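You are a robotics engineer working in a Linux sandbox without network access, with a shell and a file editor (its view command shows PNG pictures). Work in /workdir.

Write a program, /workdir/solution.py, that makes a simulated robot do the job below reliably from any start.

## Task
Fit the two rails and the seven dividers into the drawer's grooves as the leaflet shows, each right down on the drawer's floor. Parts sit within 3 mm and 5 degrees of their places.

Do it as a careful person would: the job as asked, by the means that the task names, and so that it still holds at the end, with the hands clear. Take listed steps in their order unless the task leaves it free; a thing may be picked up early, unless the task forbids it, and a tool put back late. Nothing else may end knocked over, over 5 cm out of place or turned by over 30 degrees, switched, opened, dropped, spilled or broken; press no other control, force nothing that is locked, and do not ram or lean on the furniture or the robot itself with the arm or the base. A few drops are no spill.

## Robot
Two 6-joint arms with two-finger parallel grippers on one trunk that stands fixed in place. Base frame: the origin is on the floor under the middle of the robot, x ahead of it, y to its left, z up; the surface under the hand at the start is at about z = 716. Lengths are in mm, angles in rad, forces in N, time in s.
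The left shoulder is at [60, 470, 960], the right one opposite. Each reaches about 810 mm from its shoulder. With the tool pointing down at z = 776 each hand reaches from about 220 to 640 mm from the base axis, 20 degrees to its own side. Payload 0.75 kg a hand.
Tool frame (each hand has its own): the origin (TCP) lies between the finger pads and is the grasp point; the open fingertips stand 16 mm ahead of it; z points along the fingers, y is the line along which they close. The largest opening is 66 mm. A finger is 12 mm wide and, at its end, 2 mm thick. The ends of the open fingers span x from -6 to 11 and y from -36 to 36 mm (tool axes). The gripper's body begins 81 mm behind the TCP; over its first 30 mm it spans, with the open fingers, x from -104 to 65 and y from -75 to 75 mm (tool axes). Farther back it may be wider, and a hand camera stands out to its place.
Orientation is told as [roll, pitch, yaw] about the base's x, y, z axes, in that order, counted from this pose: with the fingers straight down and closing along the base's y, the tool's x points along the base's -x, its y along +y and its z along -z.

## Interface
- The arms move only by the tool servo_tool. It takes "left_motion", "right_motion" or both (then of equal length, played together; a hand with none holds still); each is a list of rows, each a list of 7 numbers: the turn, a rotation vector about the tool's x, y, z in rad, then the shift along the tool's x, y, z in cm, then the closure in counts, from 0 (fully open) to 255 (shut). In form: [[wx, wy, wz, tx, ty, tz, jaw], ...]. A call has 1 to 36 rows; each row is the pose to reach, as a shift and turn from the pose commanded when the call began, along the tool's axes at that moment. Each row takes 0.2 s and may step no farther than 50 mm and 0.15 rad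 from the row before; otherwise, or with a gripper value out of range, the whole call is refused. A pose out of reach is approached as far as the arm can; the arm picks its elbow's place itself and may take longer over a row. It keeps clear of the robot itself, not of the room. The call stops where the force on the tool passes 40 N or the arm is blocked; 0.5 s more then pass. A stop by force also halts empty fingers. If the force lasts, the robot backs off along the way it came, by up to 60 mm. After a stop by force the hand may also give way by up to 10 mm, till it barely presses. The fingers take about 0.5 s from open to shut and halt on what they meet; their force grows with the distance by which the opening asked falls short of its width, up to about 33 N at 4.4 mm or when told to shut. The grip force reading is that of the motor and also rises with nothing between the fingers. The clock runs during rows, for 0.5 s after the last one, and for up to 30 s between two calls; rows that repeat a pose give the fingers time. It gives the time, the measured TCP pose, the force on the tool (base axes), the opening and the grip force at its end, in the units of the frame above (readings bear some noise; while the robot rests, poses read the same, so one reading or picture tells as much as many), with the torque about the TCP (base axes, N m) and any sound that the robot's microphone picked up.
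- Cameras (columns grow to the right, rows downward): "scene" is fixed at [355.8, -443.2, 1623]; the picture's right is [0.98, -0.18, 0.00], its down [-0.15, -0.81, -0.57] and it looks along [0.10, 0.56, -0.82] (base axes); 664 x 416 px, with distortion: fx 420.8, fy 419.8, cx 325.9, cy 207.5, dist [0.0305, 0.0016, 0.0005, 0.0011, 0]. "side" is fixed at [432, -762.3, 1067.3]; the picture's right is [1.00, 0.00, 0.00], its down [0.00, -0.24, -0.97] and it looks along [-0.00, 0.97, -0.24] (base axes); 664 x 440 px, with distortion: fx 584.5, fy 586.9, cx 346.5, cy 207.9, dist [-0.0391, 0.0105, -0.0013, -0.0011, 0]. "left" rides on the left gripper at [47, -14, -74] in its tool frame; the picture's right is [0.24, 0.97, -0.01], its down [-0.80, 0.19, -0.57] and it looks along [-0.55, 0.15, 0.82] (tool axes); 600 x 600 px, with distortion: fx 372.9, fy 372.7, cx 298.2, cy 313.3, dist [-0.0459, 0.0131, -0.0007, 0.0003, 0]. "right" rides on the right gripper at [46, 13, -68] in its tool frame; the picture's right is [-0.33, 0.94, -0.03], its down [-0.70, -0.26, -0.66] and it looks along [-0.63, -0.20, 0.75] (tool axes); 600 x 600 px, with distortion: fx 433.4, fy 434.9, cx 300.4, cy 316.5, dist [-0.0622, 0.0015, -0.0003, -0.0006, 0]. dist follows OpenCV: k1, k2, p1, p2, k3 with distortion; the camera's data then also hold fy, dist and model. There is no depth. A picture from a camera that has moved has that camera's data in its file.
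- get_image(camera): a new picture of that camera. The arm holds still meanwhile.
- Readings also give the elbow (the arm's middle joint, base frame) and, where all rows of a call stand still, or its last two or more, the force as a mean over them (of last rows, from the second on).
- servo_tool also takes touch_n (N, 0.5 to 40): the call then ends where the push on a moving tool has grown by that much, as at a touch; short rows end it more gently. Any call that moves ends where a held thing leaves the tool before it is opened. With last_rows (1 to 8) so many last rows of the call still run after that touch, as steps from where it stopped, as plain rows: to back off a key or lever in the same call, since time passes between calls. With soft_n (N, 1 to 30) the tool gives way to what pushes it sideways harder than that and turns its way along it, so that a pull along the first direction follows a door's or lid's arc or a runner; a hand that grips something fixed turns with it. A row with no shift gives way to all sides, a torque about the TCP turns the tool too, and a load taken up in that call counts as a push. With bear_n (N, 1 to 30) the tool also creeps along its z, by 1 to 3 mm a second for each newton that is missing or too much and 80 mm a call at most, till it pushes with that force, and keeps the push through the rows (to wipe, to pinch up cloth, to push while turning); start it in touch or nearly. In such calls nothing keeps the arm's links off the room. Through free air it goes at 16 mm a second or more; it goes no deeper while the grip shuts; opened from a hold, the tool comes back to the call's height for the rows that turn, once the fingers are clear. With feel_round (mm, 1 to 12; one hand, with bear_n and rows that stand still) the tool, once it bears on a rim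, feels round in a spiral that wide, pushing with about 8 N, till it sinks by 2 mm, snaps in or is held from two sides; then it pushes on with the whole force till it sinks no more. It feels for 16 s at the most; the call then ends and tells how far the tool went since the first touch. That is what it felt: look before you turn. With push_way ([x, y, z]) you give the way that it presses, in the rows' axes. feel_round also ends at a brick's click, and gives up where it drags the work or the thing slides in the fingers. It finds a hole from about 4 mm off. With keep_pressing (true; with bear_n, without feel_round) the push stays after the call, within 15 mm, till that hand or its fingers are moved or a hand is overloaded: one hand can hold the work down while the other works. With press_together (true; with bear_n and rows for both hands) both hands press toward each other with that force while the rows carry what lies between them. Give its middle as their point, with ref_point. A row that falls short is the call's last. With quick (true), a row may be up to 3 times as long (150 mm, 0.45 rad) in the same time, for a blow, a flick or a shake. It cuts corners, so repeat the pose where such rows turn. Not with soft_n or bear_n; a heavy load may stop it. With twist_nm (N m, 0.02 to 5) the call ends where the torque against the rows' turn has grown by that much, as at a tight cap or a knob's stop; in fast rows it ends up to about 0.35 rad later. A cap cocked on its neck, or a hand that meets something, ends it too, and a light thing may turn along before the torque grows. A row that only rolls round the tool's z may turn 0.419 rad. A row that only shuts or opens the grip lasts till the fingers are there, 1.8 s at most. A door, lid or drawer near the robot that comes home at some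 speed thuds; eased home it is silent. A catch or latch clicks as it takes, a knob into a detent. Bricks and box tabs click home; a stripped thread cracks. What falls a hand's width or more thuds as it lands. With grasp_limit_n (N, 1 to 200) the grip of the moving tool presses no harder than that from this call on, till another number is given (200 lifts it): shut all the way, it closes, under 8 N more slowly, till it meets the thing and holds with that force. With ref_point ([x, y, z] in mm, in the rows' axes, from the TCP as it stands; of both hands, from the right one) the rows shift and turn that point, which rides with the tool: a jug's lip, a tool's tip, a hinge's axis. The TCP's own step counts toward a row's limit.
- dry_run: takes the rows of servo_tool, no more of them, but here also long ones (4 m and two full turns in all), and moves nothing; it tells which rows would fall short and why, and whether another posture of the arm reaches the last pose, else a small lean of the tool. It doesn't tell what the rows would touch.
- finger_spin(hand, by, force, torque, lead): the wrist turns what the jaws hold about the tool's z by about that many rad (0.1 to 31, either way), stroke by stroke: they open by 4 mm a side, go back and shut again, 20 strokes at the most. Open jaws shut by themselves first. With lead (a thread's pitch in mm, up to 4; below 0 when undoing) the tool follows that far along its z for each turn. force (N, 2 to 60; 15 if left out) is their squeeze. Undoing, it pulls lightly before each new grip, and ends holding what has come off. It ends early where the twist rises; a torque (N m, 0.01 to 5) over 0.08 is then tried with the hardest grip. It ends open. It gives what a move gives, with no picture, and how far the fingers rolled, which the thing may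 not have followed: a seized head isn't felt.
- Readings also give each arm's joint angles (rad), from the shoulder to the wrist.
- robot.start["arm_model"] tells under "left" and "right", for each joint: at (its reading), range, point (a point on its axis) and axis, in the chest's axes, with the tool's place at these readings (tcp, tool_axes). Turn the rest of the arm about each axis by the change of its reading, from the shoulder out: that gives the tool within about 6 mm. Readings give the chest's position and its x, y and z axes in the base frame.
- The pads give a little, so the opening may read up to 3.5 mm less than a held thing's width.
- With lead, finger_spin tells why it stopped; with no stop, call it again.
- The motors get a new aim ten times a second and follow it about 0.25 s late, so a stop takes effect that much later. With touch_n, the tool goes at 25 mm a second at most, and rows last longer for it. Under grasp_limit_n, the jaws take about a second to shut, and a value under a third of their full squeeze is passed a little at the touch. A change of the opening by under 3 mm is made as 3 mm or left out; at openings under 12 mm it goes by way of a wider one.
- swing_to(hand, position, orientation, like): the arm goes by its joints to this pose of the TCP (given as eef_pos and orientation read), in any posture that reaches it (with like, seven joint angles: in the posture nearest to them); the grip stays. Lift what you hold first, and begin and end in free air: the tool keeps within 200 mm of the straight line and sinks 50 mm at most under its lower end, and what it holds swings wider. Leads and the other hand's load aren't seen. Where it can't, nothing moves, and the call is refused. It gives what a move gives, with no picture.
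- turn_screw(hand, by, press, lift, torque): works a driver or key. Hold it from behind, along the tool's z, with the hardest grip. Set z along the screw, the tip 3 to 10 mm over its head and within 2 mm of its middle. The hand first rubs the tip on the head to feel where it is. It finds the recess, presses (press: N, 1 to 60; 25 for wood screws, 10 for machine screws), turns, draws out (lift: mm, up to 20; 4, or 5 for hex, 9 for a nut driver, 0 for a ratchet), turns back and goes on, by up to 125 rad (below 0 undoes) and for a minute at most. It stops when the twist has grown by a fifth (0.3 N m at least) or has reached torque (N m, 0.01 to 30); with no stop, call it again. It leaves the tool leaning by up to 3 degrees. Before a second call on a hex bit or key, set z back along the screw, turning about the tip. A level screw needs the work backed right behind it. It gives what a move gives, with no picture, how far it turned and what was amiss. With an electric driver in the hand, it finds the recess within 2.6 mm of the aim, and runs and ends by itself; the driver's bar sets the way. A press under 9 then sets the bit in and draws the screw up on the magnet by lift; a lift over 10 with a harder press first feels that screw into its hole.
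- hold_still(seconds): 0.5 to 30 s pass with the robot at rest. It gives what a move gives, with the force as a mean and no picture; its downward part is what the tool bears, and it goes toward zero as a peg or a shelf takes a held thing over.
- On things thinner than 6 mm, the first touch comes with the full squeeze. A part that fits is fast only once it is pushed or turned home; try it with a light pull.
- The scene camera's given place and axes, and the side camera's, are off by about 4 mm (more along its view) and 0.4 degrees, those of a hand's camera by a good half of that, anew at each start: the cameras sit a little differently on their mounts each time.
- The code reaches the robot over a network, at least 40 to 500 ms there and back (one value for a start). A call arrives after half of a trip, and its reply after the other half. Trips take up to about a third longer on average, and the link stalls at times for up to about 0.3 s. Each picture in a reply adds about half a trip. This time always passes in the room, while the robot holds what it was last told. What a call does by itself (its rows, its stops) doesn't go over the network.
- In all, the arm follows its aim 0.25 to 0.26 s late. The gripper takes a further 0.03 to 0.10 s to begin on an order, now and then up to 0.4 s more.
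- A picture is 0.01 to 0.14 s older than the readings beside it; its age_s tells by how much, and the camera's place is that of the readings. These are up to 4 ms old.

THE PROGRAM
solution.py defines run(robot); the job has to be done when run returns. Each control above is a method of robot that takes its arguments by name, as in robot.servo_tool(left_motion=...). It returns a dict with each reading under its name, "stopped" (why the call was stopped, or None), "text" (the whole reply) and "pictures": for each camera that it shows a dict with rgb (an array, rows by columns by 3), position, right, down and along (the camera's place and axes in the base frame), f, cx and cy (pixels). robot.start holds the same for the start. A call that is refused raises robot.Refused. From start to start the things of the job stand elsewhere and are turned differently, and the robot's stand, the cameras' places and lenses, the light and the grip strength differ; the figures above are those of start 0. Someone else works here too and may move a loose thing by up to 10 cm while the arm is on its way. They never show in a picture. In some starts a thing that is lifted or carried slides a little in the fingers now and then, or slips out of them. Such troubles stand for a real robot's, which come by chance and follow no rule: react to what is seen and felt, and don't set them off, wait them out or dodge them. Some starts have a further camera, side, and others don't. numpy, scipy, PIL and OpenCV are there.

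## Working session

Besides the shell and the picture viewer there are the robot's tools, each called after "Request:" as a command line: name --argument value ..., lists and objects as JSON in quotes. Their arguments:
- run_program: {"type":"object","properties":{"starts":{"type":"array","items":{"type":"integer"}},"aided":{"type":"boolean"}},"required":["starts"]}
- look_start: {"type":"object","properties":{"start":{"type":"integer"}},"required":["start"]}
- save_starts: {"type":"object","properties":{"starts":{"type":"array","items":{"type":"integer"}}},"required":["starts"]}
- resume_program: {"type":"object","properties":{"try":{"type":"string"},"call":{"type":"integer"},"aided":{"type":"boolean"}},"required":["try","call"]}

Start 0 reads:
time: 0.0
left_eef_pos: [274.2, 92.8, 1069.8]
left_orientation: [0.019, 0.011, -0.004]
left_ft_force: [0.3, 0.9, -0.4]
left_torque: [0.03, -0.01, 0.01]
left_grip_width: 65.9
left_gripper_force: 0.0
left_joint angles: [1.054, 0.281, 0.0, 1.162, 0.0, 1.721, 1.049]
left_elbow: [130.1, 348.0, 1232.1]
right_eef_pos: [317.9, -154.2, 1053.9]
right_orientation: [-0.017, 0.014, 0.003]
right_ft_force: [0.5, 0.5, -0.1]
right_torque: [0.0, -0.05, -0.01]
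right_grip_width: 65.9
right_gripper_force: 0.0
right_joint angles: [0.887, 0.18, 0.0, 1.36, 0.0, 1.623, 0.881]
right_elbow: [131.0, -383.1, 1244.0]
chest position: [-0.1, -0.0, 959.9]
chest axes: [[1.0, -0.0003, 0.0], [0.0003, 1.0, 0.0], [0.0, 0.0, 1.0]]
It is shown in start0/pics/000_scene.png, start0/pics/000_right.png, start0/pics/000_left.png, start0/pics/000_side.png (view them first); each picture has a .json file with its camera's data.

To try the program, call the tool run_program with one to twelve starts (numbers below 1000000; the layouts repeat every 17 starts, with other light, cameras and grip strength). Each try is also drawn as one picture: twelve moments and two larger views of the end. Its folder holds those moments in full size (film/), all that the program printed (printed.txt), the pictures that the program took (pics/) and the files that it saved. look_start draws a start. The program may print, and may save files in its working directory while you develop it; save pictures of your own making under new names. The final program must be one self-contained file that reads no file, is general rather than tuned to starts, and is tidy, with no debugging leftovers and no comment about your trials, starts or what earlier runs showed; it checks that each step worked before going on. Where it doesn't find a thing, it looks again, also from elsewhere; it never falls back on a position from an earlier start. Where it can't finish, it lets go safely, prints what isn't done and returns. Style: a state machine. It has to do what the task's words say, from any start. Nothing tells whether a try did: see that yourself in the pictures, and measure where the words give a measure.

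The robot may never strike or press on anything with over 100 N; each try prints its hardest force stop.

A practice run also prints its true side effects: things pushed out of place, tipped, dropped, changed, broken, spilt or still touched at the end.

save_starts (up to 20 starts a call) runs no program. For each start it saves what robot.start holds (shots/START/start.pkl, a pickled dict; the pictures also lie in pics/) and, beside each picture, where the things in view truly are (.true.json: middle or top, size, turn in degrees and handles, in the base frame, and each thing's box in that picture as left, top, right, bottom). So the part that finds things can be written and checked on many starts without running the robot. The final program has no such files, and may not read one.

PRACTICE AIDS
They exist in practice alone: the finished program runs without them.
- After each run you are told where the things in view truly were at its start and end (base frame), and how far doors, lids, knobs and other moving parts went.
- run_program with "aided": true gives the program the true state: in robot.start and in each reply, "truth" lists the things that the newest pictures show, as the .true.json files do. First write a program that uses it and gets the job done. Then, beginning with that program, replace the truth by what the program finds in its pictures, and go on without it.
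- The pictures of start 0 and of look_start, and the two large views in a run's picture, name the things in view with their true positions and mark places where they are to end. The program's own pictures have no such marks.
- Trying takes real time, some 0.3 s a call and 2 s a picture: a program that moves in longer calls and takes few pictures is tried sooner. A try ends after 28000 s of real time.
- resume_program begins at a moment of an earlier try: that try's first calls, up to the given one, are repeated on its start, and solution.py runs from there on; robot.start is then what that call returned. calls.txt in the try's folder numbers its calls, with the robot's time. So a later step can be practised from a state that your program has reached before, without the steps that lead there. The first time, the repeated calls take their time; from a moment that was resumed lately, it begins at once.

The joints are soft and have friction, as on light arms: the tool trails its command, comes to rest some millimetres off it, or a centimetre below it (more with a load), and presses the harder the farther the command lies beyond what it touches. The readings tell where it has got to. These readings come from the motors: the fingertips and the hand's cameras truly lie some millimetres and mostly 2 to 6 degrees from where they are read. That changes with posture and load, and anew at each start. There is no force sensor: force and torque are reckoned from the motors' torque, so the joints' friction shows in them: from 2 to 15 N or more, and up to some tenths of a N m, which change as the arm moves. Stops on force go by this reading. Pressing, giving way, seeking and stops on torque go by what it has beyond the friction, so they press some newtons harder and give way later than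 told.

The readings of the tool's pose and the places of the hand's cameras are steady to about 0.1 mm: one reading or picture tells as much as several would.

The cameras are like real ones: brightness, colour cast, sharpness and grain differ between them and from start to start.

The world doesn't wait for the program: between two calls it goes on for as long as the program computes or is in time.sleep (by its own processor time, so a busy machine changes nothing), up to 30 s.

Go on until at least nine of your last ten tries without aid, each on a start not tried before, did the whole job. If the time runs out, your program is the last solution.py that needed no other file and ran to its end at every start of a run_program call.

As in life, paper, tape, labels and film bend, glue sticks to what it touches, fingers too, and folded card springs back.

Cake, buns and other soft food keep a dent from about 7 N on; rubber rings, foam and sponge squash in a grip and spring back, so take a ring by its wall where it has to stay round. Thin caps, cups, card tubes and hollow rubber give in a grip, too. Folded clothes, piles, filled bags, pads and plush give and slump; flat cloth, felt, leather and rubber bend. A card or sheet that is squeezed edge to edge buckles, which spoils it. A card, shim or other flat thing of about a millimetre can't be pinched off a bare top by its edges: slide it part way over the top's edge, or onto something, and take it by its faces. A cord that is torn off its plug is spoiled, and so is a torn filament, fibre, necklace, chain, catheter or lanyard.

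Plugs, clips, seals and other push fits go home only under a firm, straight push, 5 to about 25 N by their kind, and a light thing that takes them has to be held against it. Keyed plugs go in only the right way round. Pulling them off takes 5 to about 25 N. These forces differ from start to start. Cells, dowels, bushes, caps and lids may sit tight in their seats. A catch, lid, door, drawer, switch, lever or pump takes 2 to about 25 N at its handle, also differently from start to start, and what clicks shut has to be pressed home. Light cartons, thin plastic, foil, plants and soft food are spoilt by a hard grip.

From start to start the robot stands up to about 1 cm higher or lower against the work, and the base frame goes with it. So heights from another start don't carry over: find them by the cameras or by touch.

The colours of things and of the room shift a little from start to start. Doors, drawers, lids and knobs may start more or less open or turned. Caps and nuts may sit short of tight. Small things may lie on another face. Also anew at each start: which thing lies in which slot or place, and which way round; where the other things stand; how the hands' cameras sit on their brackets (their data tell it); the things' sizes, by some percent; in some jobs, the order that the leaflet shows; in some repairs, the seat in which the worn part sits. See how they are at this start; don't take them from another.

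```bash
cd /workdir; ls -laR . | head -50; cat start0/pics/*.json; nproc; free -g; python3 -c "import cv2, scipy, numpy; print(cv2.__version__, scipy.__version__, numpy.__version__)"
```

```text
.:
total 16
drwxr-xr-x  4 agent agent 4096 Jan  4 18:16 .
drwxr-xr-x 22 root  root  4096 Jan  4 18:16 ..
drwxr-xr-x  2 agent agent 4096 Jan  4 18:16 pics
drwxr-xr-x  3 agent agent 4096 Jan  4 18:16 start0

./pics:
total 8
drwxr-xr-x 2 agent agent 4096 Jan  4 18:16 .
drwxr-xr-x 4 agent agent 4096 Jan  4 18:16 ..

./start0:
total 12
drwxr-xr-x 3 agent agent 4096 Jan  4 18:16 .
drwxr-xr-x 4 agent agent 4096 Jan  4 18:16 ..
drwxr-xr-x 2 agent agent 4096 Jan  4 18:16 pics

./start0/pics:
total 1828
drwxr-xr-x 2 agent agent   4096 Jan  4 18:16 .
drwxr-xr-x 3 agent agent   4096 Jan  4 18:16 ..
-rw-r--r-- 1 agent agent    271 Jan  1  1970 000_left.json
-rw-r--r-- 1 agent agent 486462 Jan  1  1970 000_left.png
-rw-r--r-- 1 agent agent    277 Jan  1  1970 000_right.json
-rw-r--r-- 1 agent agent 512665 Jan  1  1970 000_right.png
-rw-r--r-- 1 agent agent    274 Jan  1  1970 000_scene.json
-rw-r--r-- 1 agent agent 402059 Jan  1  1970 000_scene.png
-rw-r--r-- 1 agent agent    273 Jan  1  1970 000_side.json
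-rw-r--r-- 1 agent agent 434569 Jan  1  1970 000_side.png
{"position": [228.3, 78.1, 1142.7], "right": [-0.2385, 0.9705, 0.034], "down": [0.8052, 0.178, 0.5656], "along": [0.543, 0.1622, -0.8239], "f": 372.9, "cx": 298.2, "cy": 313.3, "fy": 372.7, "dist": [-0.0459, 0.0131, -0.0007, 0.0003, 0], "model": "radial", "age_s": 0.031}{"position": [273.1, -140.5, 1123.0], "right": [0.329, 0.9443, 0.0052], "down": [0.7109, -0.2513, 0.6569], "along": [0.6216, -0.2125, -0.7539], "f": 433.4, "cx": 300.4, "cy": 316.5, "fy": 434.9, "dist": [-0.0622, 0.0015, -0.0003, -0.0006, 0], "model": "radial", "age_s": 0.023}{"position": [355.8, -443.2, 1623.0], "right": [0.9837, -0.1799, 0.0], "down": [-0.1476, -0.8072, -0.5716], "along": [0.1028, 0.5622, -0.8206], "f": 420.8, "cx": 325.9, "cy": 207.5, "fy": 419.8, "dist": [0.0305, 0.0016, 0.0005, 0.0011, 0], "model": "radial", "age_s": 0.088}{"position": [432.0, -762.3, 1067.3], "right": [1.0, 0.0026, 0.0], "down": [0.0006, -0.2435, -0.9699], "along": [-0.0025, 0.9699, -0.2435], "f": 584.5, "cx": 346.5, "cy": 207.9, "fy": 586.9, "dist": [-0.0391, 0.0105, -0.0013, -0.0011, 0], "model": "radial", "age_s": 0.112}2
               total        used        free      shared  buff/cache   available
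Mem:               3           0           3           0           0           3
Swap:              0           0           0
4.12.0 1.16.1 2.3.5
```

View /workdir/start0/pics/000_scene.png

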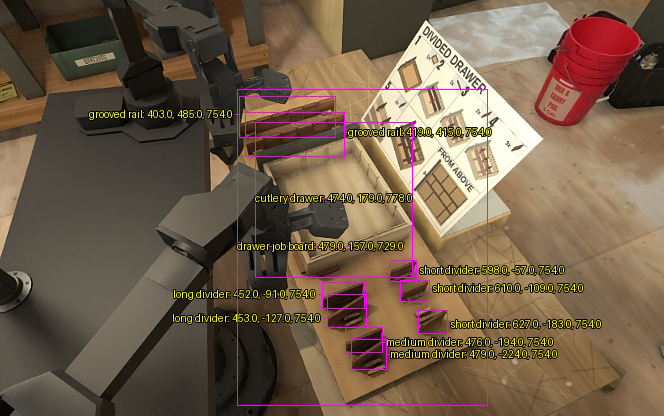

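View /workdir/start0/pics/000_right.png

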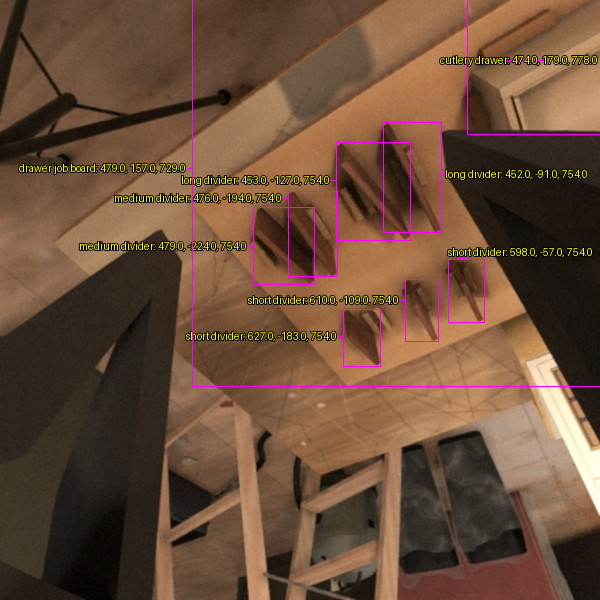

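View /workdir/start0/pics/000_left.png

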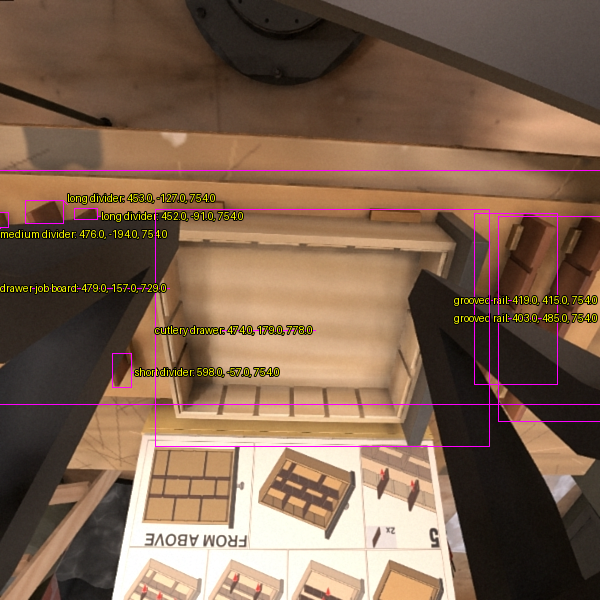

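View /workdir/start0/pics/000_side.png

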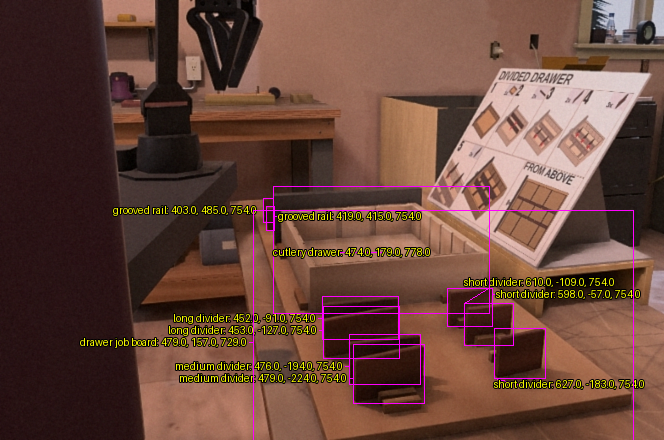

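Request:
save_starts --starts '[0,1,2,3,4,5,6,7,8,9,10,11,12,13,14,15,16,17,18,19]'

```text
shots/0: start.pkl, pics/000_scene.true.json, pics/000_right.true.json, pics/000_left.true.json, pics/000_side.true.json
shots/1: start.pkl, pics/000_scene.true.json, pics/000_right.true.json, pics/000_left.true.json, pics/000_side.true.json
shots/2: start.pkl, pics/000_scene.true.json, pics/000_right.true.json, pics/000_left.true.json, pics/000_side.true.json
shots/3: start.pkl, pics/000_scene.true.json, pics/000_right.true.json, pics/000_left.true.json, pics/000_side.true.json
shots/4: start.pkl, pics/000_scene.true.json, pics/000_right.true.json, pics/000_left.true.json, pics/000_side.true.json
shots/5: start.pkl, pics/000_scene.true.json, pics/000_right.true.json, pics/000_left.true.json, pics/000_side.true.json
shots/6: start.pkl, pics/000_scene.true.json, pics/000_right.true.json, pics/000_left.true.json, pics/000_side.true.json
shots/7: start.pkl, pics/000_scene.true.json, pics/000_right.true.json, pics/000_left.true.json, pics/000_side.true.json
shots/8: start.pkl, pics/000_scene.true.json, pics/000_right.true.json, pics/000_left.true.json, pics/000_side.true.json
shots/9: start.pkl, pics/000_scene.true.json, pics/000_right.true.json, pics/000_left.true.json, pics/000_side.true.json
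shots/10: start.pkl, pics/000_scene.true.json, pics/000_right.true.json, pics/000_left.true.json, pics/000_side.true.json
shots/11: start.pkl, pics/000_scene.true.json, pics/000_right.true.json, pics/000_left.true.json, pics/000_side.true.json
shots/12: start.pkl, pics/000_scene.true.json, pics/000_right.true.json, pics/000_left.true.json, pics/000_side.true.json
shots/13: start.pkl, pics/000_scene.true.json, pics/000_right.true.json, pics/000_left.true.json, pics/000_side.true.json
shots/14: start.pkl, pics/000_scene.true.json, pics/000_right.true.json, pics/000_left.true.json, pics/000_side.true.json
shots/15: start.pkl, pics/000_scene.true.json, pics/000_right.true.json, pics/000_left.true.json, pics/000_side.true.json
shots/16: start.pkl, pics/000_scene.true.json, pics/000_right.true.json, pics/000_left.true.json, pics/000_side.true.json
shots/17: start.pkl, pics/000_scene.true.json, pics/000_right.true.json, pics/000_left.true.json, pics/000_side.true.json
shots/18: start.pkl, pics/000_scene.true.json, pics/000_right.true.json, pics/000_left.true.json, pics/000_side.true.json
shots/19: start.pkl, pics/000_scene.true.json, pics/000_right.true.json, pics/000_left.true.json, pics/000_side.true.json
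```

```bash
cd /workdir; ls shots/0 shots/0/pics; cat shots/0/pics/000_scene.true.json; python3 -c "
import pickle
d=pickle.load(open('shots/0/start.pkl','rb'))
for k,v in d.items():
    if k=='pictures':
        for c,p in v.items():
            print(c,{a:(b if a!='rgb' else b.shape) for a,b in p.items()})
    else: print(k,repr(v))
"
```

```text
shots/0:
pics
start.pkl

shots/0/pics:
000_left.json
000_left.png
000_left.true.json
000_right.json
000_right.png
000_right.true.json
000_scene.json
000_scene.png
000_scene.true.json
000_side.json
000_side.png
000_side.true.json
{"time_s": 0.0, "things": [{"name": "grooved rail", "centre": [419.0, 415.0, 754.0], "size": [295.0, 12.0, 48.0], "yaw": -167.0, "tilt": 0, "foot_top_z": [730.0, 778.0], "box": [245, 112, 344, 156]}, {"name": "grooved rail", "centre": [403.0, 485.0, 754.0], "size": [295.0, 12.0, 48.0], "yaw": -167.0, "tilt": 0, "foot_top_z": [730.0, 778.0], "box": [239, 96, 335, 137]}, {"name": "long divider", "centre": [452.0, -91.0, 754.0], "size": [6.0, 95.0, 48.0], "yaw": 103.0, "tilt": 0, "foot_top_z": [730.0, 778.0], "box": [322, 282, 364, 308]}, {"name": "long divider", "centre": [453.0, -127.0, 754.0], "size": [6.0, 95.0, 48.0], "yaw": 113.0, "tilt": 0, "foot_top_z": [730.0, 778.0], "box": [327, 294, 366, 327]}, {"name": "short divider", "centre": [598.0, -57.0, 754.0], "size": [6.0, 59.0, 48.0], "yaw": 103.0, "tilt": 0, "foot_top_z": [730.0, 778.0], "box": [389, 260, 416, 281]}, {"name": "short divider", "centre": [610.0, -109.0, 754.0], "size": [6.0, 59.0, 48.0], "yaw": 103.0, "tilt": 0, "foot_top_z": [730.0, 778.0], "box": [400, 280, 429, 301]}, {"name": "short divider", "centre": [627.0, -183.0, 754.0], "size": [6.0, 59.0, 48.0], "yaw": 110.0, "tilt": 0, "foot_top_z": [730.0, 778.0], "box": [418, 310, 447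, 333]}, {"name": "medium divider", "centre": [476.0, -194.0, 754.0], "size": [6.0, 78.0, 48.0], "yaw": 103.0, "tilt": 0, "foot_top_z": [730.0, 778.0], "box": [345, 327, 382, 352]}, {"name": "medium divider", "centre": [479.0, -224.0, 754.0], "size": [6.0, 78.0, 48.0], "yaw": 112.0, "tilt": 0, "foot_top_z": [730.0, 778.0], "box": [351, 339, 386, 369]}, {"name": "cutlery drawer", "centre": [474.0, 179.0, 778.0], "size": [357.0, 289.0, 96.0], "yaw": -77.0, "tilt": 0, "foot_top_z": [730.0, 826.0], "box": [255, 122, 412, 277]}, {"name": "drawer job board", "centre": [479.0, 157.0, 729.0], "size": [866.0, 327.0, 27.0], "yaw": -77.0, "tilt": 0, "foot_top_z": [716.0, 743.0], "box": [237, 89, 487, 405]}]}stopped None
text 'time: 0.0\nleft_eef_pos: [274.2, 92.8, 1069.8]\nleft_orientation: [0.019, 0.011, -0.004]\nleft_ft_force: [0.3, 0.9, -0.4]\nleft_torque: [0.03, -0.01, 0.01]\nleft_grip_width: 65.9\nleft_gripper_force: 0.0\nleft_joint angles: [1.054, 0.281, 0.0, 1.162, 0.0, 1.721, 1.049]\nleft_elbow: [130.1, 348.0, 1232.1]\nright_eef_pos: [317.9, -154.2, 1053.9]\nright_orientation: [-0.017, 0.014, 0.003]\nright_ft_force: [0.5, 0.5, -0.1]\nright_torque: [0.0, -0.05, -0.01]\nright_grip_width: 65.9\nright_gripper_force: 0.0\nright_joint angles: [0.887, 0.18, 0.0, 1.36, 0.0, 1.623, 0.881]\nright_elbow: [131.0, -383.1, 1244.0]\nchest position: [-0.1, -0.0, 959.9]\nchest axes: [[1.0, -0.0003, 0.0], [0.0003, 1.0, 0.0], [0.0, 0.0, 1.0]]'
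time 0.0
left_eef_pos [274.2, 92.8, 1069.8]
left_orientation [0.019, 0.011, -0.004]
left_ft_force [0.3, 0.9, -0.4]
left_torque [0.03, -0.01, 0.01]
left_grip_width 65.9
left_gripper_force 0.0
left_joint angles [1.054, 0.281, 0.0, 1.162, 0.0, 1.721, 1.049]
left_elbow [130.1, 348.0, 1232.1]
right_eef_pos [317.9, -154.2, 1053.9]
right_orientation [-0.017, 0.014, 0.003]
right_ft_force [0.5, 0.5, -0.1]
right_torque [0.0, -0.05, -0.01]
right_grip_width 65.9
right_gripper_force 0.0
right_joint angles [0.887, 0.18, 0.0, 1.36, 0.0, 1.623, 0.881]
right_elbow [131.0, -383.1, 1244.0]
chest position [-0.1, -0.0, 959.9]
chest axes [[1.0, -0.0003, 0.0], [0.0003, 1.0, 0.0], [0.0, 0.0, 1.0]]
scene {'position': array([ 355.8, -443.2, 1623. ]), 'right': array([ 0.9837, -0.1799,  0.    ]), 'down': array([-0.1476, -0.8072, -0.5716]), 'along': array([ 0.1028,  0.5622, -0.8206]), 'f': 420.8, 'cx': 325.9, 'cy': 207.5, 'fy': 419.8, 'dist': array([0.0305, 0.0016, 0.0005, 0.0011, 0.    ]), 'model': 'radial', 'age_s': 0.088, 'rgb': (416, 664, 3)}
right {'position': array([ 273.1, -140.5, 1123. ]), 'right': array([0.329 , 0.9443, 0.0052]), 'down': array([ 0.7109, -0.2513,  0.6569]), 'along': array([ 0.6216, -0.2125, -0.7539]), 'f': 433.4, 'cx': 300.4, 'cy': 316.5, 'fy': 434.9, 'dist': array([-0.0622,  0.0015, -0.0003, -0.0006,  0.    ]), 'model': 'radial', 'age_s': 0.023, 'rgb': (600, 600, 3)}
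left {'position': array([ 228.3,   78.1, 1142.7]), 'right': array([-0.2385,  0.9705,  0.034 ]), 'down': array([0.8052, 0.178 , 0.5656]), 'along': array([ 0.543 ,  0.1622, -0.8239]), 'f': 372.9, 'cx': 298.2, 'cy': 313.3, 'fy': 372.7, 'dist': array([-0.0459,  0.0131, -0.0007,  0.0003,  0.    ]), 'model': 'radial', 'age_s': 0.031, 'rgb': (600, 600, 3)}
side {'position': array([ 432. , -762.3, 1067.3]), 'right': array([1.    , 0.0026, 0.    ]), 'down': array([ 6.000e-04, -2.435e-01, -9.699e-01]), 'along': array([-0.0025,  0.9699, -0.2435]), 'f': 584.5, 'cx': 346.5, 'cy': 207.9, 'fy': 586.9, 'dist': array([-0.0391,  0.0105, -0.0013, -0.0011,  0.    ]), 'model': 'radial', 'age_s': 0.112, 'rgb': (440, 664, 3)}
arm_model {'left': {'at': [1.05418, 0.2817, 0.0, 1.16239, 0.00035, 1.7202, 1.04912], 'range': [[-3.05433, 3.05433], [-1.81514, 1.22173], [0.0, 0.0], [0.03491, 3.10669], [-3.05433, 3.05433], [-1.8326, 2.19911], [-3.05433, 3.05433]], 'point': [[60.0, 470.0, -48.1], [60.0, 470.0, 0.0], [60.0, 470.0, 0.0], [129.5, 347.7, 271.6], [227.5, 175.3, 296.9], [276.5, 89.0, 309.5], [275.3, 91.1, 204.8]], 'axis': [[0.0, 0.0, -1.0], [0.8695, 0.494, 0.0], [0.0, 0.0, 0.0], [0.8695, 0.494, 0.0], [-0.49, 0.8625, -0.1264], [0.8695, 0.494, -0.0003], [0.0114, -0.0196, 0.9997]], 'slides': [False, False, False, False, False, False, False], 'tcp': [274.3, 92.9, 109.8], 'tool_axes': [[-0.9999, 0.0041, 0.0107], [0.0043, 0.9998, 0.0195], [-0.0106, 0.0196, -0.9998]]}, 'right': {'at': [0.88628, 0.18047, 0.0, 1.35979, -0.00035, 1.62403, 0.88191], 'range': [[-3.05433, 3.05433], [-1.81514, 1.22173], [0.0, 0.0], [0.03491, 3.10669], [-3.05433, 3.05433], [-1.8326, 2.19911], [-3.05433, 3.05433]], 'point': [[60.0, -470.0, -48.0], [60.0, -470.0, 0.0], [60.0, -470.0, 0.0], [131.1, -382.9, 284.4], [257.5, -228.0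, 290.5], [320.7, -150.6, 293.6], [319.2, -152.5, 188.9]], 'axis': [[0.0, 0.0, 1.0], [-0.7747, 0.6323, 0.0], [0.0, 0.0, 0.0], [-0.7747, 0.6323, 0.0], [0.632, 0.7743, 0.0305], [-0.7747, 0.6323, -0.0004], [-0.0141, -0.0178, -0.9997]], 'slides': [False, False, False, False, False, False, False], 'tcp': [318.0, -154.1, 93.9], 'tool_axes': [[-0.9999, -0.0035, 0.0133], [-0.0037, 0.9998, -0.0178], [-0.0133, -0.0178, -0.9998]]}}
```

```bash
cd /workdir; python3 -c "
import pickle,json,glob
for s in range(20):
    d=pickle.load(open(f'shots/{s}/start.pkl','rb'))
    print('== start',s,d['left_eef_pos'],d['right_eef_pos'],list(d['pictures']), d['pictures']['scene']['position'], d['chest position'])
    T={}
    for f in glob.glob(f'shots/{s}/pics/*.true.json'):
        for t in json.load(open(f))['things']:
            T[(t['name'],tuple(t['centre']))]=t
    for k in sorted(T):
        t=T[k]; print('  ',t['name'],t['centre'],t['size'],t['yaw'],t['tilt'],t['foot_top_z'])
"
```

```text
== start 0 [274.2, 92.8, 1069.8] [317.9, -154.2, 1053.9] ['scene', 'right', 'left', 'side'] [ 355.8 -443.2 1623. ] [-0.1, -0.0, 959.9]
   cutlery drawer [474.0, 179.0, 778.0] [357.0, 289.0, 96.0] -77.0 0 [730.0, 826.0]
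   drawer job board [479.0, 157.0, 729.0] [866.0, 327.0, 27.0] -77.0 0 [716.0, 743.0]
   grooved rail [403.0, 485.0, 754.0] [295.0, 12.0, 48.0] -167.0 0 [730.0, 778.0]
   grooved rail [419.0, 415.0, 754.0] [295.0, 12.0, 48.0] -167.0 0 [730.0, 778.0]
   long divider [452.0, -91.0, 754.0] [6.0, 95.0, 48.0] 103.0 0 [730.0, 778.0]
   long divider [453.0, -127.0, 754.0] [6.0, 95.0, 48.0] 113.0 0 [730.0, 778.0]
   medium divider [476.0, -194.0, 754.0] [6.0, 78.0, 48.0] 103.0 0 [730.0, 778.0]
   medium divider [479.0, -224.0, 754.0] [6.0, 78.0, 48.0] 112.0 0 [730.0, 778.0]
   short divider [598.0, -57.0, 754.0] [6.0, 59.0, 48.0] 103.0 0 [730.0, 778.0]
   short divider [610.0, -109.0, 754.0] [6.0, 59.0, 48.0] 103.0 0 [730.0, 778.0]
   short divider [627.0, -183.0, 754.0] [6.0, 59.0, 48.0] 110.0 0 [730.0, 778.0]
== start 1 [337.9, 104.0, 990.0] [310.9, -169.0, 1084.6] ['scene', 'right', 'left', 'side'] [ 794.  -515.6 1433.5] [0.1, -0.1, 960.2]
   cutlery drawer [420.0, 135.0, 776.0] [353.0, 285.0, 95.0] -82.0 0 [728.0, 823.0]
   drawer job board [423.0, 113.0, 727.0] [855.0, 323.0, 27.0] -82.0 0 [714.0, 741.0]
   drawer leaflet [692.0, 152.0, 917.0] [420.0, 193.0, 265.0] -82.0 0 [784.0, 1049.0]
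   drawer leaflet riser [693.0, 152.0, 749.0] [430.0, 190.0, 70.0] -82.0 0 [714.0, 784.0]
   grooved rail [376.0, 443.0, 752.0] [291.0, 11.0, 48.0] -172.0 0 [728.0, 776.0]
   grooved rail [396.0, 365.0, 752.0] [291.0, 11.0, 48.0] 27.0 0 [728.0, 776.0]
   long divider [376.0, -129.0, 752.0] [6.0, 94.0, 48.0] 98.0 0 [728.0, 776.0]
   long divider [383.0, -180.0, 752.0] [6.0, 94.0, 48.0] 98.0 0 [728.0, 776.0]
   medium divider [387.0, -208.0, 752.0] [6.0, 77.0, 48.0] 88.0 0 [728.0, 776.0]
   medium divider [398.0, -284.0, 752.0] [6.0, 77.0, 48.0] 98.0 0 [728.0, 776.0]
   short divider [513.0, -146.0, 752.0] [6.0, 58.0, 48.0] 97.0 0 [728.0, 776.0]
   short divider [521.0, -108.0, 752.0] [6.0, 58.0, 48.0] 98.0 0 [728.0, 776.0]
   short divider [533.0, -193.0, 752.0] [6.0, 58.0, 48.0] 90.0 0 [728.0, 776.0]
== start 2 [344.1, 78.3, 969.9] [429.0, -374.0, 1025.8] ['scene', 'right', 'left', 'side'] [-187.7 -498.4 1417.5] [-0.1, 0.1, 960.0]
   cutlery drawer [416.0, 75.0, 788.0] [344.0, 278.0, 93.0] -92.0 0 [741.0, 834.0]
   drawer job board [415.0, 53.0, 740.0] [834.0, 315.0, 26.0] -92.0 0 [727.0, 753.0]
   drawer leaflet [687.0, 43.0, 930.0] [420.0, 193.0, 265.0] -92.0 0 [797.0, 1063.0]
   drawer leaflet riser [688.0, 43.0, 762.0] [430.0, 190.0, 70.0] -92.0 0 [727.0, 797.0]
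   grooved rail [411.0, 388.0, 764.0] [284.0, 11.0, 46.0] 158.0 0 [741.0, 788.0]
   grooved rail [425.0, 308.0, 764.0] [284.0, 11.0, 46.0] 178.0 0 [741.0, 788.0]
   long divider [326.0, -222.0, 764.0] [6.0, 92.0, 46.0] 88.0 0 [741.0, 788.0]
   long divider [328.0, -171.0, 764.0] [6.0, 92.0, 46.0] 88.0 0 [741.0, 788.0]
   medium divider [307.0, -307.0, 764.0] [6.0, 75.0, 46.0] 99.0 0 [741.0, 788.0]
   medium divider [324.0, -273.0, 764.0] [6.0, 75.0, 46.0] 88.0 0 [741.0, 788.0]
   short divider [470.0, -227.0, 764.0] [6.0, 57.0, 46.0] 88.0 0 [741.0, 788.0]
   short divider [472.0, -176.0, 764.0] [6.0, 57.0, 46.0] -92.0 0 [741.0, 788.0]
   short divider [477.0, -293.0, 764.0] [6.0, 57.0, 46.0] 88.0 0 [741.0, 788.0]
== start 3 [350.3, 33.8, 964.0] [397.9, -347.4, 989.8] ['scene', 'right', 'left', 'side'] [  45.6  879.3 2236.7] [0.0, 0.0, 960.1]
   cutlery drawer [499.0, -7.0, 783.0] [356.0, 288.0, 96.0] -104.0 0 [735.0, 831.0]
   drawer job board [493.0, -29.0, 734.0] [864.0, 326.0, 27.0] -104.0 0 [721.0, 748.0]
   drawer leaflet [757.0, -93.0, 924.0] [420.0, 193.0, 265.0] -104.0 0 [791.0, 1056.0]
   grooved rail [539.0, 223.0, 759.0] [294.0, 12.0, 48.0] -180.0 0 [735.0, 783.0]
   grooved rail [591.0, 294.0, 759.0] [294.0, 12.0, 48.0] -1.0 0 [735.0, 783.0]
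   long divider [346.0, -306.0, 759.0] [6.0, 95.0, 48.0] 75.0 0 [735.0, 783.0]
   long divider [359.0, -238.0, 759.0] [6.0, 95.0, 48.0] 76.0 0 [735.0, 783.0]
   medium divider [321.0, -392.0, 759.0] [6.0, 78.0, 48.0] 76.0 0 [735.0, 783.0]
   medium divider [334.0, -341.0, 759.0] [6.0, 78.0, 48.0] 76.0 0 [735.0, 783.0]
   short divider [478.0, -376.0, 759.0] [6.0, 59.0, 48.0] 76.0 0 [735.0, 783.0]
   short divider [491.0, -325.0, 759.0] [6.0, 59.0, 48.0] 76.0 0 [735.0, 783.0]
   short divider [503.0, -273.0, 759.0] [6.0, 59.0, 48.0] 76.0 0 [735.0, 783.0]
== start 4 [352.1, 12.1, 970.3] [382.8, -453.4, 1089.3] ['scene', 'right', 'left', 'side'] [-363.4  948.9 2053.8] [0.0, -0.1, 960.0]
   cutlery drawer [449.0, -3.0, 790.0] [355.0, 287.0, 96.0] -98.0 0 [742.0, 838.0]
   drawer job board [446.0, -25.0, 741.0] [860.0, 325.0, 27.0] -98.0 0 [728.0, 755.0]
   drawer leaflet [714.0, -65.0, 931.0] [420.0, 193.0, 265.0] -98.0 0 [798.0, 1063.0]
   drawer leaflet riser [716.0, -65.0, 763.0] [430.0, 190.0, 70.0] -98.0 0 [728.0, 798.0]
   grooved rail [472.0, 245.0, 766.0] [293.0, 11.0, 48.0] 158.0 0 [742.0, 790.0]
   grooved rail [495.0, 306.0, 766.0] [293.0, 11.0, 48.0] 172.0 0 [742.0, 790.0]
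   long divider [323.0, -297.0, 766.0] [6.0, 95.0, 48.0] 82.0 0 [742.0, 790.0]
   long divider [325.0, -265.0, 766.0] [6.0, 95.0, 48.0] 82.0 0 [742.0, 790.0]
   medium divider [315.0, -384.0, 766.0] [6.0, 78.0, 48.0] 86.0 0 [742.0, 790.0]
   medium divider [316.0, -349.0, 766.0] [6.0, 78.0, 48.0] 82.0 0 [742.0, 790.0]
   short divider [462.0, -370.0, 766.0] [6.0, 58.0, 48.0] 82.0 0 [742.0, 790.0]
   short divider [470.0, -318.0, 766.0] [6.0, 58.0, 48.0] 82.0 0 [742.0, 790.0]
   short divider [477.0, -266.0, 766.0] [6.0, 58.0, 48.0] 82.0 0 [742.0, 790.0]
== start 5 [350.7, 27.8, 963.4] [325.9, -302.1, 1092.0] ['scene', 'right', 'left', 'side'] [ 158.9 -758.6 1418.4] [-0.0, 0.2, 960.0]
   cutlery drawer [494.0, 37.0, 784.0] [369.0, 299.0, 100.0] -94.0 0 [734.0, 834.0]
   drawer job board [493.0, 14.0, 733.0] [896.0, 339.0, 28.0] -94.0 0 [719.0, 747.0]
   drawer leaflet [764.0, -5.0, 922.0] [420.0, 193.0, 265.0] -94.0 0 [789.0, 1054.0]
   grooved rail [499.0, 299.0, 759.0] [305.0, 12.0, 50.0] -19.0 0 [734.0, 784.0]
   grooved rail [517.0, 362.0, 759.0] [305.0, 12.0, 50.0] 176.0 0 [734.0, 784.0]
   long divider [388.0, -278.0, 759.0] [6.0, 99.0, 50.0] 86.0 0 [734.0, 784.0]
   long divider [398.0, -246.0, 759.0] [6.0, 99.0, 50.0] 76.0 0 [734.0, 784.0]
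   medium divider [366.0, -405.0, 759.0] [6.0, 81.0, 50.0] 85.0 0 [734.0, 784.0]
   medium divider [384.0, -333.0, 759.0] [6.0, 81.0, 50.0] 86.0 0 [734.0, 784.0]
   short divider [534.0, -364.0, 759.0] [6.0, 61.0, 50.0] 74.0 0 [734.0, 784.0]
   short divider [542.0, -289.0, 759.0] [6.0, 61.0, 50.0] 86.0 0 [734.0, 784.0]
   short divider [545.0, -234.0, 759.0] [6.0, 61.0, 50.0] 86.0 0 [734.0, 784.0]Traceback (most recent call last):
  File "<string>", line 11, in <module>
    t=T[k]; print('  ',t['name'],t['centre'],t['size'],t['yaw'],t['tilt'],t['foot_top_z'])
                                             ~^^^^^^^^
KeyError: 'size'
```

```bash
cd /workdir; mkdir -p view; python3 -c "
import pickle,cv2,numpy as np
ims=[]
for s in range(18):
    d=pickle.load(open(f'shots/{s}/start.pkl','rb'))
    im=d['pictures']['scene']['rgb'][:,:,::-1].copy()
    print(im.shape)
    im=cv2.resize(im,(664,416))
    cv2.putText(im,str(s),(10,30),0,1,(0,255,255),2)
    ims.append(im)
for k in range(2):
    cv2.imwrite(f'view/scenes{k}.png',np.vstack([np.hstack(ims[k*9+r*3:k*9+r*3+3]) for r in range(3)]))
"
```

```text
(416, 664, 3)
(416, 664, 3)
(416, 664, 3)
(416, 664, 3)
(416, 664, 3)
(416, 664, 3)
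(416, 664, 3)
(416, 664, 3)
(416, 664, 3)
(416, 664, 3)
(416, 664, 3)
(416, 664, 3)
(416, 664, 3)
(416, 664, 3)
(416, 664, 3)
(416, 664, 3)
(416, 664, 3)
(416, 664, 3)
```

```bash
cd /workdir; python3 -c "
import pickle,json,glob
for s in range(6,20):
    d=pickle.load(open(f'shots/{s}/start.pkl','rb'))
    print('== start',s,d['left_eef_pos'],d['right_eef_pos'],list(d['pictures']), d['pictures']['scene']['position'])
    T={}
    for f in glob.glob(f'shots/{s}/pics/*.true.json'):
        for t in json.load(open(f))['things']:
            if 'size' not in t: print(t); continue
            T[(t['name'],tuple(t['centre']))]=t
    for k in sorted(T):
        t=T[k]
        if 'riser' in t['name']: continue
        print('  ',t['name'][:9],*[int(x) for x in t['centre']],'|',*[int(x) for x in t['size']],'|',int(t['yaw']),t['tilt'],end=';')
    print()
"
```

```text
== start 6 [335.2, 112.5, 1043.7] [358.4, -268.1, 995.3] ['scene', 'right', 'left', 'side'] [ 856.6  300.9 1630.8]
   cutlery d 462 90 781 | 343 277 92 | -84 0;   drawer jo 464 68 734 | 831 314 26 | -84 0;   drawer le 736 100 924 | 420 193 265 | -85 0;   grooved r 436 399 758 | 283 11 46 | 169 0;   grooved r 437 321 758 | 283 11 46 | -174 0;   long divi 409 -191 758 | 6 92 46 | 90 0;   long divi 410 -165 758 | 6 92 46 | 96 0;   medium di 421 -266 758 | 6 75 46 | 96 0;   medium di 431 -331 758 | 6 75 46 | 96 0;   short div 547 -182 758 | 6 57 46 | 89 0;   short div 553 -232 758 | 6 57 46 | 91 0;   short div 566 -148 758 | 6 57 46 | 97 0;
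== start 7 [288.1, 17.7, 1046.0] [342.7, -423.6, 998.2] ['scene', 'right', 'left', 'side'] [ 403.2  645.  1472.2]
{'name': 'work light switch', 'centre': [3.0, -645.0, 1077.0], 'handles': [[8.0, -641.0, 1080.0]], 'moves': 'turns', 'axis': [0.53, -0.85, 0.0], 'pivot': [-10.0, -653.0, 1070.0], 'now': 25.0, 'shut_open': [-25.0, 25.0]}
{'name': 'work light switch', 'centre': [3.0, -645.0, 1077.0], 'handles': [[8.0, -641.0, 1080.0]], 'moves': 'turns', 'axis': [0.53, -0.85, 0.0], 'pivot': [-10.0, -653.0, 1070.0], 'now': 25.0, 'shut_open': [-25.0, 25.0], 'box': [479, 2, 486, 8]}
{'name': 'work light switch', 'centre': [3.0, -645.0, 1077.0], 'handles': [[8.0, -641.0, 1080.0]], 'moves': 'turns', 'axis': [0.53, -0.85, 0.0], 'pivot': [-10.0, -653.0, 1070.0], 'now': 25.0, 'shut_open': [-25.0, 25.0]}
{'name': 'work light switch', 'centre': [3.0, -645.0, 1077.0], 'handles': [[8.0, -641.0, 1080.0]], 'moves': 'turns', 'axis': [0.53, -0.85, 0.0], 'pivot': [-10.0, -653.0, 1070.0], 'now': 25.0, 'shut_open': [-25.0, 25.0]}
   cutlery d 461 -27 792 | 354 286 95 | -104 0;   drawer jo 455 -49 743 | 859 325 27 | -104 0;   grooved r 518 206 768 | 293 11 48 | 166 0;   grooved r 526 278 768 | 293 11 48 | 155 0;   long divi 299 -273 768 | 6 95 48 | 62 0;   long divi 308 -308 768 | 6 95 48 | 76 0;   medium di 279 -382 768 | 6 78 48 | 88 0;   medium di 306 -340 768 | 6 78 48 | 69 0;   short div 445 -380 768 | 6 58 48 | 75 0;   short div 452 -343 768 | 6 58 48 | 76 0;   short div 462 -313 768 | 6 58 48 | 79 0;
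== start 8 [346.5, 67.1, 987.4] [351.0, -275.8, 1094.7] ['scene', 'right', 'left', 'side'] [-521.3  802.6 2102. ]
   cutlery d 394 68 783 | 356 288 96 | -79 0;   drawer jo 398 46 734 | 865 327 27 | -79 0;   drawer le 665 99 923 | 420 193 265 | -79 0;   grooved r 344 381 759 | 295 12 48 | -150 0;   grooved r 347 306 759 | 295 12 48 | -169 0;   long divi 363 -200 759 | 6 95 48 | 101 0;   long divi 369 -229 759 | 6 95 48 | 88 0;   medium di 383 -304 759 | 6 78 48 | 101 0;   medium di 398 -371 759 | 6 78 48 | 99 0;   short div 509 -172 759 | 6 59 48 | 101 0;   short div 513 -245 759 | 6 59 48 | 102 0;   short div 538 -292 759 | 6 59 48 | 109 0;
== start 9 [347.4, 61.5, 1014.8] [460.7, -347.9, 1021.0] ['scene', 'right', 'left', 'side'] [-101.3 -885.4 1633.7]
   cutlery d 367 59 777 | 344 278 93 | -86 0;   drawer jo 368 37 730 | 835 315 26 | -86 0;   drawer le 640 81 920 | 420 193 265 | -86 0;   grooved r 341 369 754 | 284 11 46 | 169 0;   grooved r 351 292 754 | 284 11 46 | -176 0;   long divi 305 -195 754 | 6 92 46 | 94 0;   long divi 308 -246 754 | 6 92 46 | 94 0;   medium di 311 -297 754 | 6 75 46 | 94 0;   medium di 315 -348 754 | 6 75 46 | 94 0;   short div 447 -266 754 | 6 57 46 | 111 0;   short div 448 -186 754 | 6 57 46 | 94 0;   short div 452 -236 754 | 6 57 46 | 94 0;
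== start 10 [351.7, 16.2, 967.0] [388.9, -338.6, 1091.0] ['scene', 'right', 'left', 'side'] [ 822.8  500.2 1572.4]
   cutlery d 543 -14 788 | 370 299 100 | -104 0;   drawer jo 538 -36 737 | 897 339 28 | -104 0;   grooved r 611 228 763 | 306 12 50 | -1 0;   grooved r 620 303 763 | 306 12 50 | 166 0;   long divi 386 -307 763 | 6 99 50 | 76 0;   long divi 398 -254 763 | 6 99 50 | 76 0;   medium di 360 -414 763 | 6 81 50 | 76 0;   medium di 373 -361 763 | 6 81 50 | 76 0;   short div 539 -376 763 | 6 61 50 | 62 0;   short div 546 -322 763 | 6 61 50 | 76 0;   short div 549 -290 763 | 6 61 50 | 76 0;
== start 11 [328.4, 131.5, 1026.7] [320.1, -149.3, 1055.8] ['scene', 'right', 'left', 'side'] [ 266.6 -459.8 1619.5]
   cutlery d 442 194 787 | 368 298 99 | -78 0;   drawer jo 447 171 736 | 893 337 28 | -78 0;   drawer le 713 229 925 | 420 193 265 | -78 0;   grooved r 373 510 762 | 304 12 50 | -168 0;   grooved r 389 438 762 | 304 12 50 | -168 0;   long divi 416 -84 762 | 6 98 50 | 102 0;   long divi 428 -138 762 | 6 98 50 | 102 0;   medium di 449 -167 762 | 6 81 50 | 113 0;   medium di 465 -223 762 | 6 81 50 | 89 0;   short div 567 -52 762 | 6 61 50 | 102 0;   short div 574 -129 762 | 6 61 50 | 118 0;   short div 590 -158 762 | 6 61 50 | 102 0;
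== start 12 [316.2, 159.9, 1087.8] [329.5, -126.2, 1016.6] ['scene', 'right', 'left', 'side'] [ 278.4 -511.5 1572.1]
   cutlery d 426 168 787 | 343 277 92 | -79 0;   drawer jo 430 146 740 | 831 314 26 | -79 0;   drawer le 691 214 930 | 420 193 265 | -80 0;   grooved r 370 464 764 | 283 11 46 | -169 0;   grooved r 383 396 764 | 283 11 46 | -169 0;   long divi 395 -91 764 | 6 92 46 | 101 0;   long divi 405 -140 764 | 6 92 46 | 101 0;   medium di 404 -169 764 | 6 75 46 | 112 0;   medium di 424 -240 764 | 6 75 46 | 101 0;   short div 542 -80 764 | 6 57 46 | 94 0;   short div 552 -136 764 | 6 57 46 | 95 0;   short div 555 -164 764 | 6 57 46 | 101 0;
== start 13 [349.5, 48.1, 1016.8] [445.7, -329.5, 1027.0] ['scene', 'right', 'left', 'side'] [-131.2 -389.9 1600.3]
   cutlery d 347 87 788 | 363 293 98 | -92 0;   drawer jo 346 64 738 | 880 332 27 | -92 0;   drawer le 618 54 927 | 420 193 265 | -92 0;   grooved r 350 344 764 | 300 12 49 | 162 0;   grooved r 373 410 764 | 300 12 49 | -20 0;   long divi 252 -227 764 | 6 97 49 | 88 0;   long divi 254 -173 764 | 6 97 49 | 88 0;   medium di 248 -334 764 | 6 79 49 | 88 0;   medium di 248 -301 764 | 6 79 49 | 88 0;   short div 397 -308 764 | 6 60 49 | 105 0;   short div 398 -202 764 | 6 60 49 | 71 0;   short div 404 -232 764 | 6 60 49 | 88 0;
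== start 14 [350.1, 39.2, 959.7] [384.2, -416.1, 1008.2] ['scene', 'right', 'left', 'side'] [  83.5  614.1 1938.5]
{'name': 'work light switch', 'centre': [121.0, -636.0, 1063.0], 'handles': [[127.0, -633.0, 1066.0]], 'moves': 'turns', 'axis': [0.54, -0.84, 0.0], 'pivot': [109.0, -644.0, 1056.0], 'now': 25.0, 'shut_open': [-25.0, 25.0]}
{'name': 'work light switch', 'centre': [121.0, -636.0, 1063.0], 'handles': [[127.0, -633.0, 1066.0]], 'moves': 'turns', 'axis': [0.54, -0.84, 0.0], 'pivot': [109.0, -644.0, 1056.0], 'now': 25.0, 'shut_open': [-25.0, 25.0], 'box': [590, 58, 600, 66]}
{'name': 'work light switch', 'centre': [121.0, -636.0, 1063.0], 'handles': [[127.0, -633.0, 1066.0]], 'moves': 'turns', 'axis': [0.54, -0.84, 0.0], 'pivot': [109.0, -644.0, 1056.0], 'now': 25.0, 'shut_open': [-25.0, 25.0]}
{'name': 'work light switch', 'centre': [121.0, -636.0, 1063.0], 'handles': [[127.0, -633.0, 1066.0]], 'moves': 'turns', 'axis': [0.54, -0.84, 0.0], 'pivot': [109.0, -644.0, 1056.0], 'now': 25.0, 'shut_open': [-25.0, 25.0]}
   cutlery d 575 -15 780 | 366 296 99 | -103 0;   drawer jo 570 -37 730 | 889 336 28 | -103 0;   grooved r 633 227 756 | 303 12 49 | 167 0;   grooved r 650 299 756 | 303 12 49 | 167 0;   long divi 413 -268 756 | 6 98 49 | 82 0;   long divi 419 -306 756 | 6 98 49 | 77 0;   medium di 379 -390 756 | 6 80 49 | 81 0;   medium di 412 -342 756 | 6 80 49 | 71 0;   short div 567 -319 756 | 6 60 49 | 77 0;   short div 577 -375 756 | 6 60 49 | 87 0;   short div 581 -289 756 | 6 60 49 | 77 0;   work ligh 139 -625 885 | 504 1783 441 | -57 90;
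== start 15 [351.2, -8.6, 970.4] [307.2, -356.3, 1091.2] ['scene', 'right', 'left', 'side'] [-250.2 -441.6 1541.1]
   cutlery d 375 31 791 | 369 298 99 | -97 0;   drawer jo 372 8 740 | 895 338 28 | -97 0;   drawer le 642 -25 929 | 420 193 265 | -97 0;   grooved r 405 279 766 | 305 12 50 | 173 0;   grooved r 415 353 766 | 305 12 50 | 173 0;   long divi 239 -305 766 | 6 99 50 | 80 0;   long divi 259 -223 766 | 6 99 50 | 83 0;   medium di 239 -386 766 | 6 81 50 | 83 0;   medium di 245 -332 766 | 6 81 50 | 83 0;   short div 389 -373 766 | 6 61 50 | 77 0;   short div 405 -297 766 | 6 61 50 | 83 0;   short div 412 -242 766 | 6 61 50 | 83 0;
== start 16 [287.2, -10.4, 972.8] [354.3, -384.8, 1040.3] ['scene', 'right', 'left', 'side'] [1133.6  300.  1880.3]
   cutlery d 470 -56 792 | 364 294 98 | -98 0;   drawer jo 467 -79 742 | 882 333 27 | -98 0;   grooved r 516 261 768 | 301 12 49 | 172 0;   grooved r 519 179 768 | 301 12 49 | 159 0;   long divi 337 -287 768 | 6 97 49 | 83 0;   long divi 339 -337 768 | 6 97 49 | 85 0;   medium di 312 -484 768 | 6 80 49 | 91 0;   medium di 335 -411 768 | 6 80 49 | 82 0;   short div 484 -307 768 | 6 60 49 | 80 0;   short div 493 -380 768 | 6 60 49 | 82 0;   short div 494 -418 768 | 6 60 49 | 78 0;
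== start 17 [316.7, 157.9, 1058.7] [332.9, -116.4, 1026.3] ['scene', 'right', 'left', 'side'] [ 401.  -505.4 1569.1]
   cutlery d 474 179 778 | 357 289 96 | -77 0;   drawer jo 479 157 729 | 866 327 27 | -77 0;   grooved r 403 485 754 | 295 12 48 | -167 0;   grooved r 419 415 754 | 295 12 48 | -167 0;   long divi 452 -91 754 | 6 95 48 | 103 0;   long divi 453 -127 754 | 6 95 48 | 113 0;   medium di 476 -194 754 | 6 78 48 | 103 0;   medium di 479 -224 754 | 6 78 48 | 112 0;   short div 598 -57 754 | 6 59 48 | 103 0;   short div 610 -109 754 | 6 59 48 | 103 0;   short div 627 -183 754 | 6 59 48 | 110 0;
== start 18 [336.6, 108.8, 1039.7] [326.4, -135.1, 1039.3] ['scene', 'right', 'left', 'side'] [-732.5 1000.9 1756.6]
   cutlery d 420 135 776 | 353 285 95 | -82 0;   drawer jo 423 113 727 | 855 323 27 | -82 0;   drawer le 692 152 917 | 420 193 265 | -82 0;   grooved r 376 443 752 | 291 11 48 | -172 0;   grooved r 396 365 752 | 291 11 48 | 27 0;   long divi 376 -129 752 | 6 94 48 | 98 0;   long divi 383 -180 752 | 6 94 48 | 98 0;   medium di 387 -208 752 | 6 77 48 | 88 0;   medium di 398 -284 752 | 6 77 48 | 98 0;   short div 513 -146 752 | 6 58 48 | 97 0;   short div 521 -108 752 | 6 58 48 | 98 0;   short div 533 -193 752 | 6 58 48 | 90 0;
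== start 19 [348.1, 58.8, 991.3] [357.1, -216.5, 1054.3] ['scene', 'right', 'left', 'side'] [1010.9  261.2 1463.9]
   cutlery d 416 75 788 | 344 278 93 | -92 0;   drawer jo 415 53 740 | 834 315 26 | -92 0;   drawer le 687 43 930 | 420 193 265 | -92 0;   grooved r 411 388 764 | 284 11 46 | 158 0;   grooved r 425 308 764 | 284 11 46 | 178 0;   long divi 326 -222 764 | 6 92 46 | 88 0;   long divi 328 -171 764 | 6 92 46 | 88 0;   medium di 307 -307 764 | 6 75 46 | 100 0;   medium di 324 -272 764 | 6 75 46 | 88 0;   short div 470 -227 764 | 6 57 46 | 88 0;   short div 472 -176 764 | 6 57 46 | -92 0;   short div 477 -293 764 | 6 57 46 | 88 0;
```

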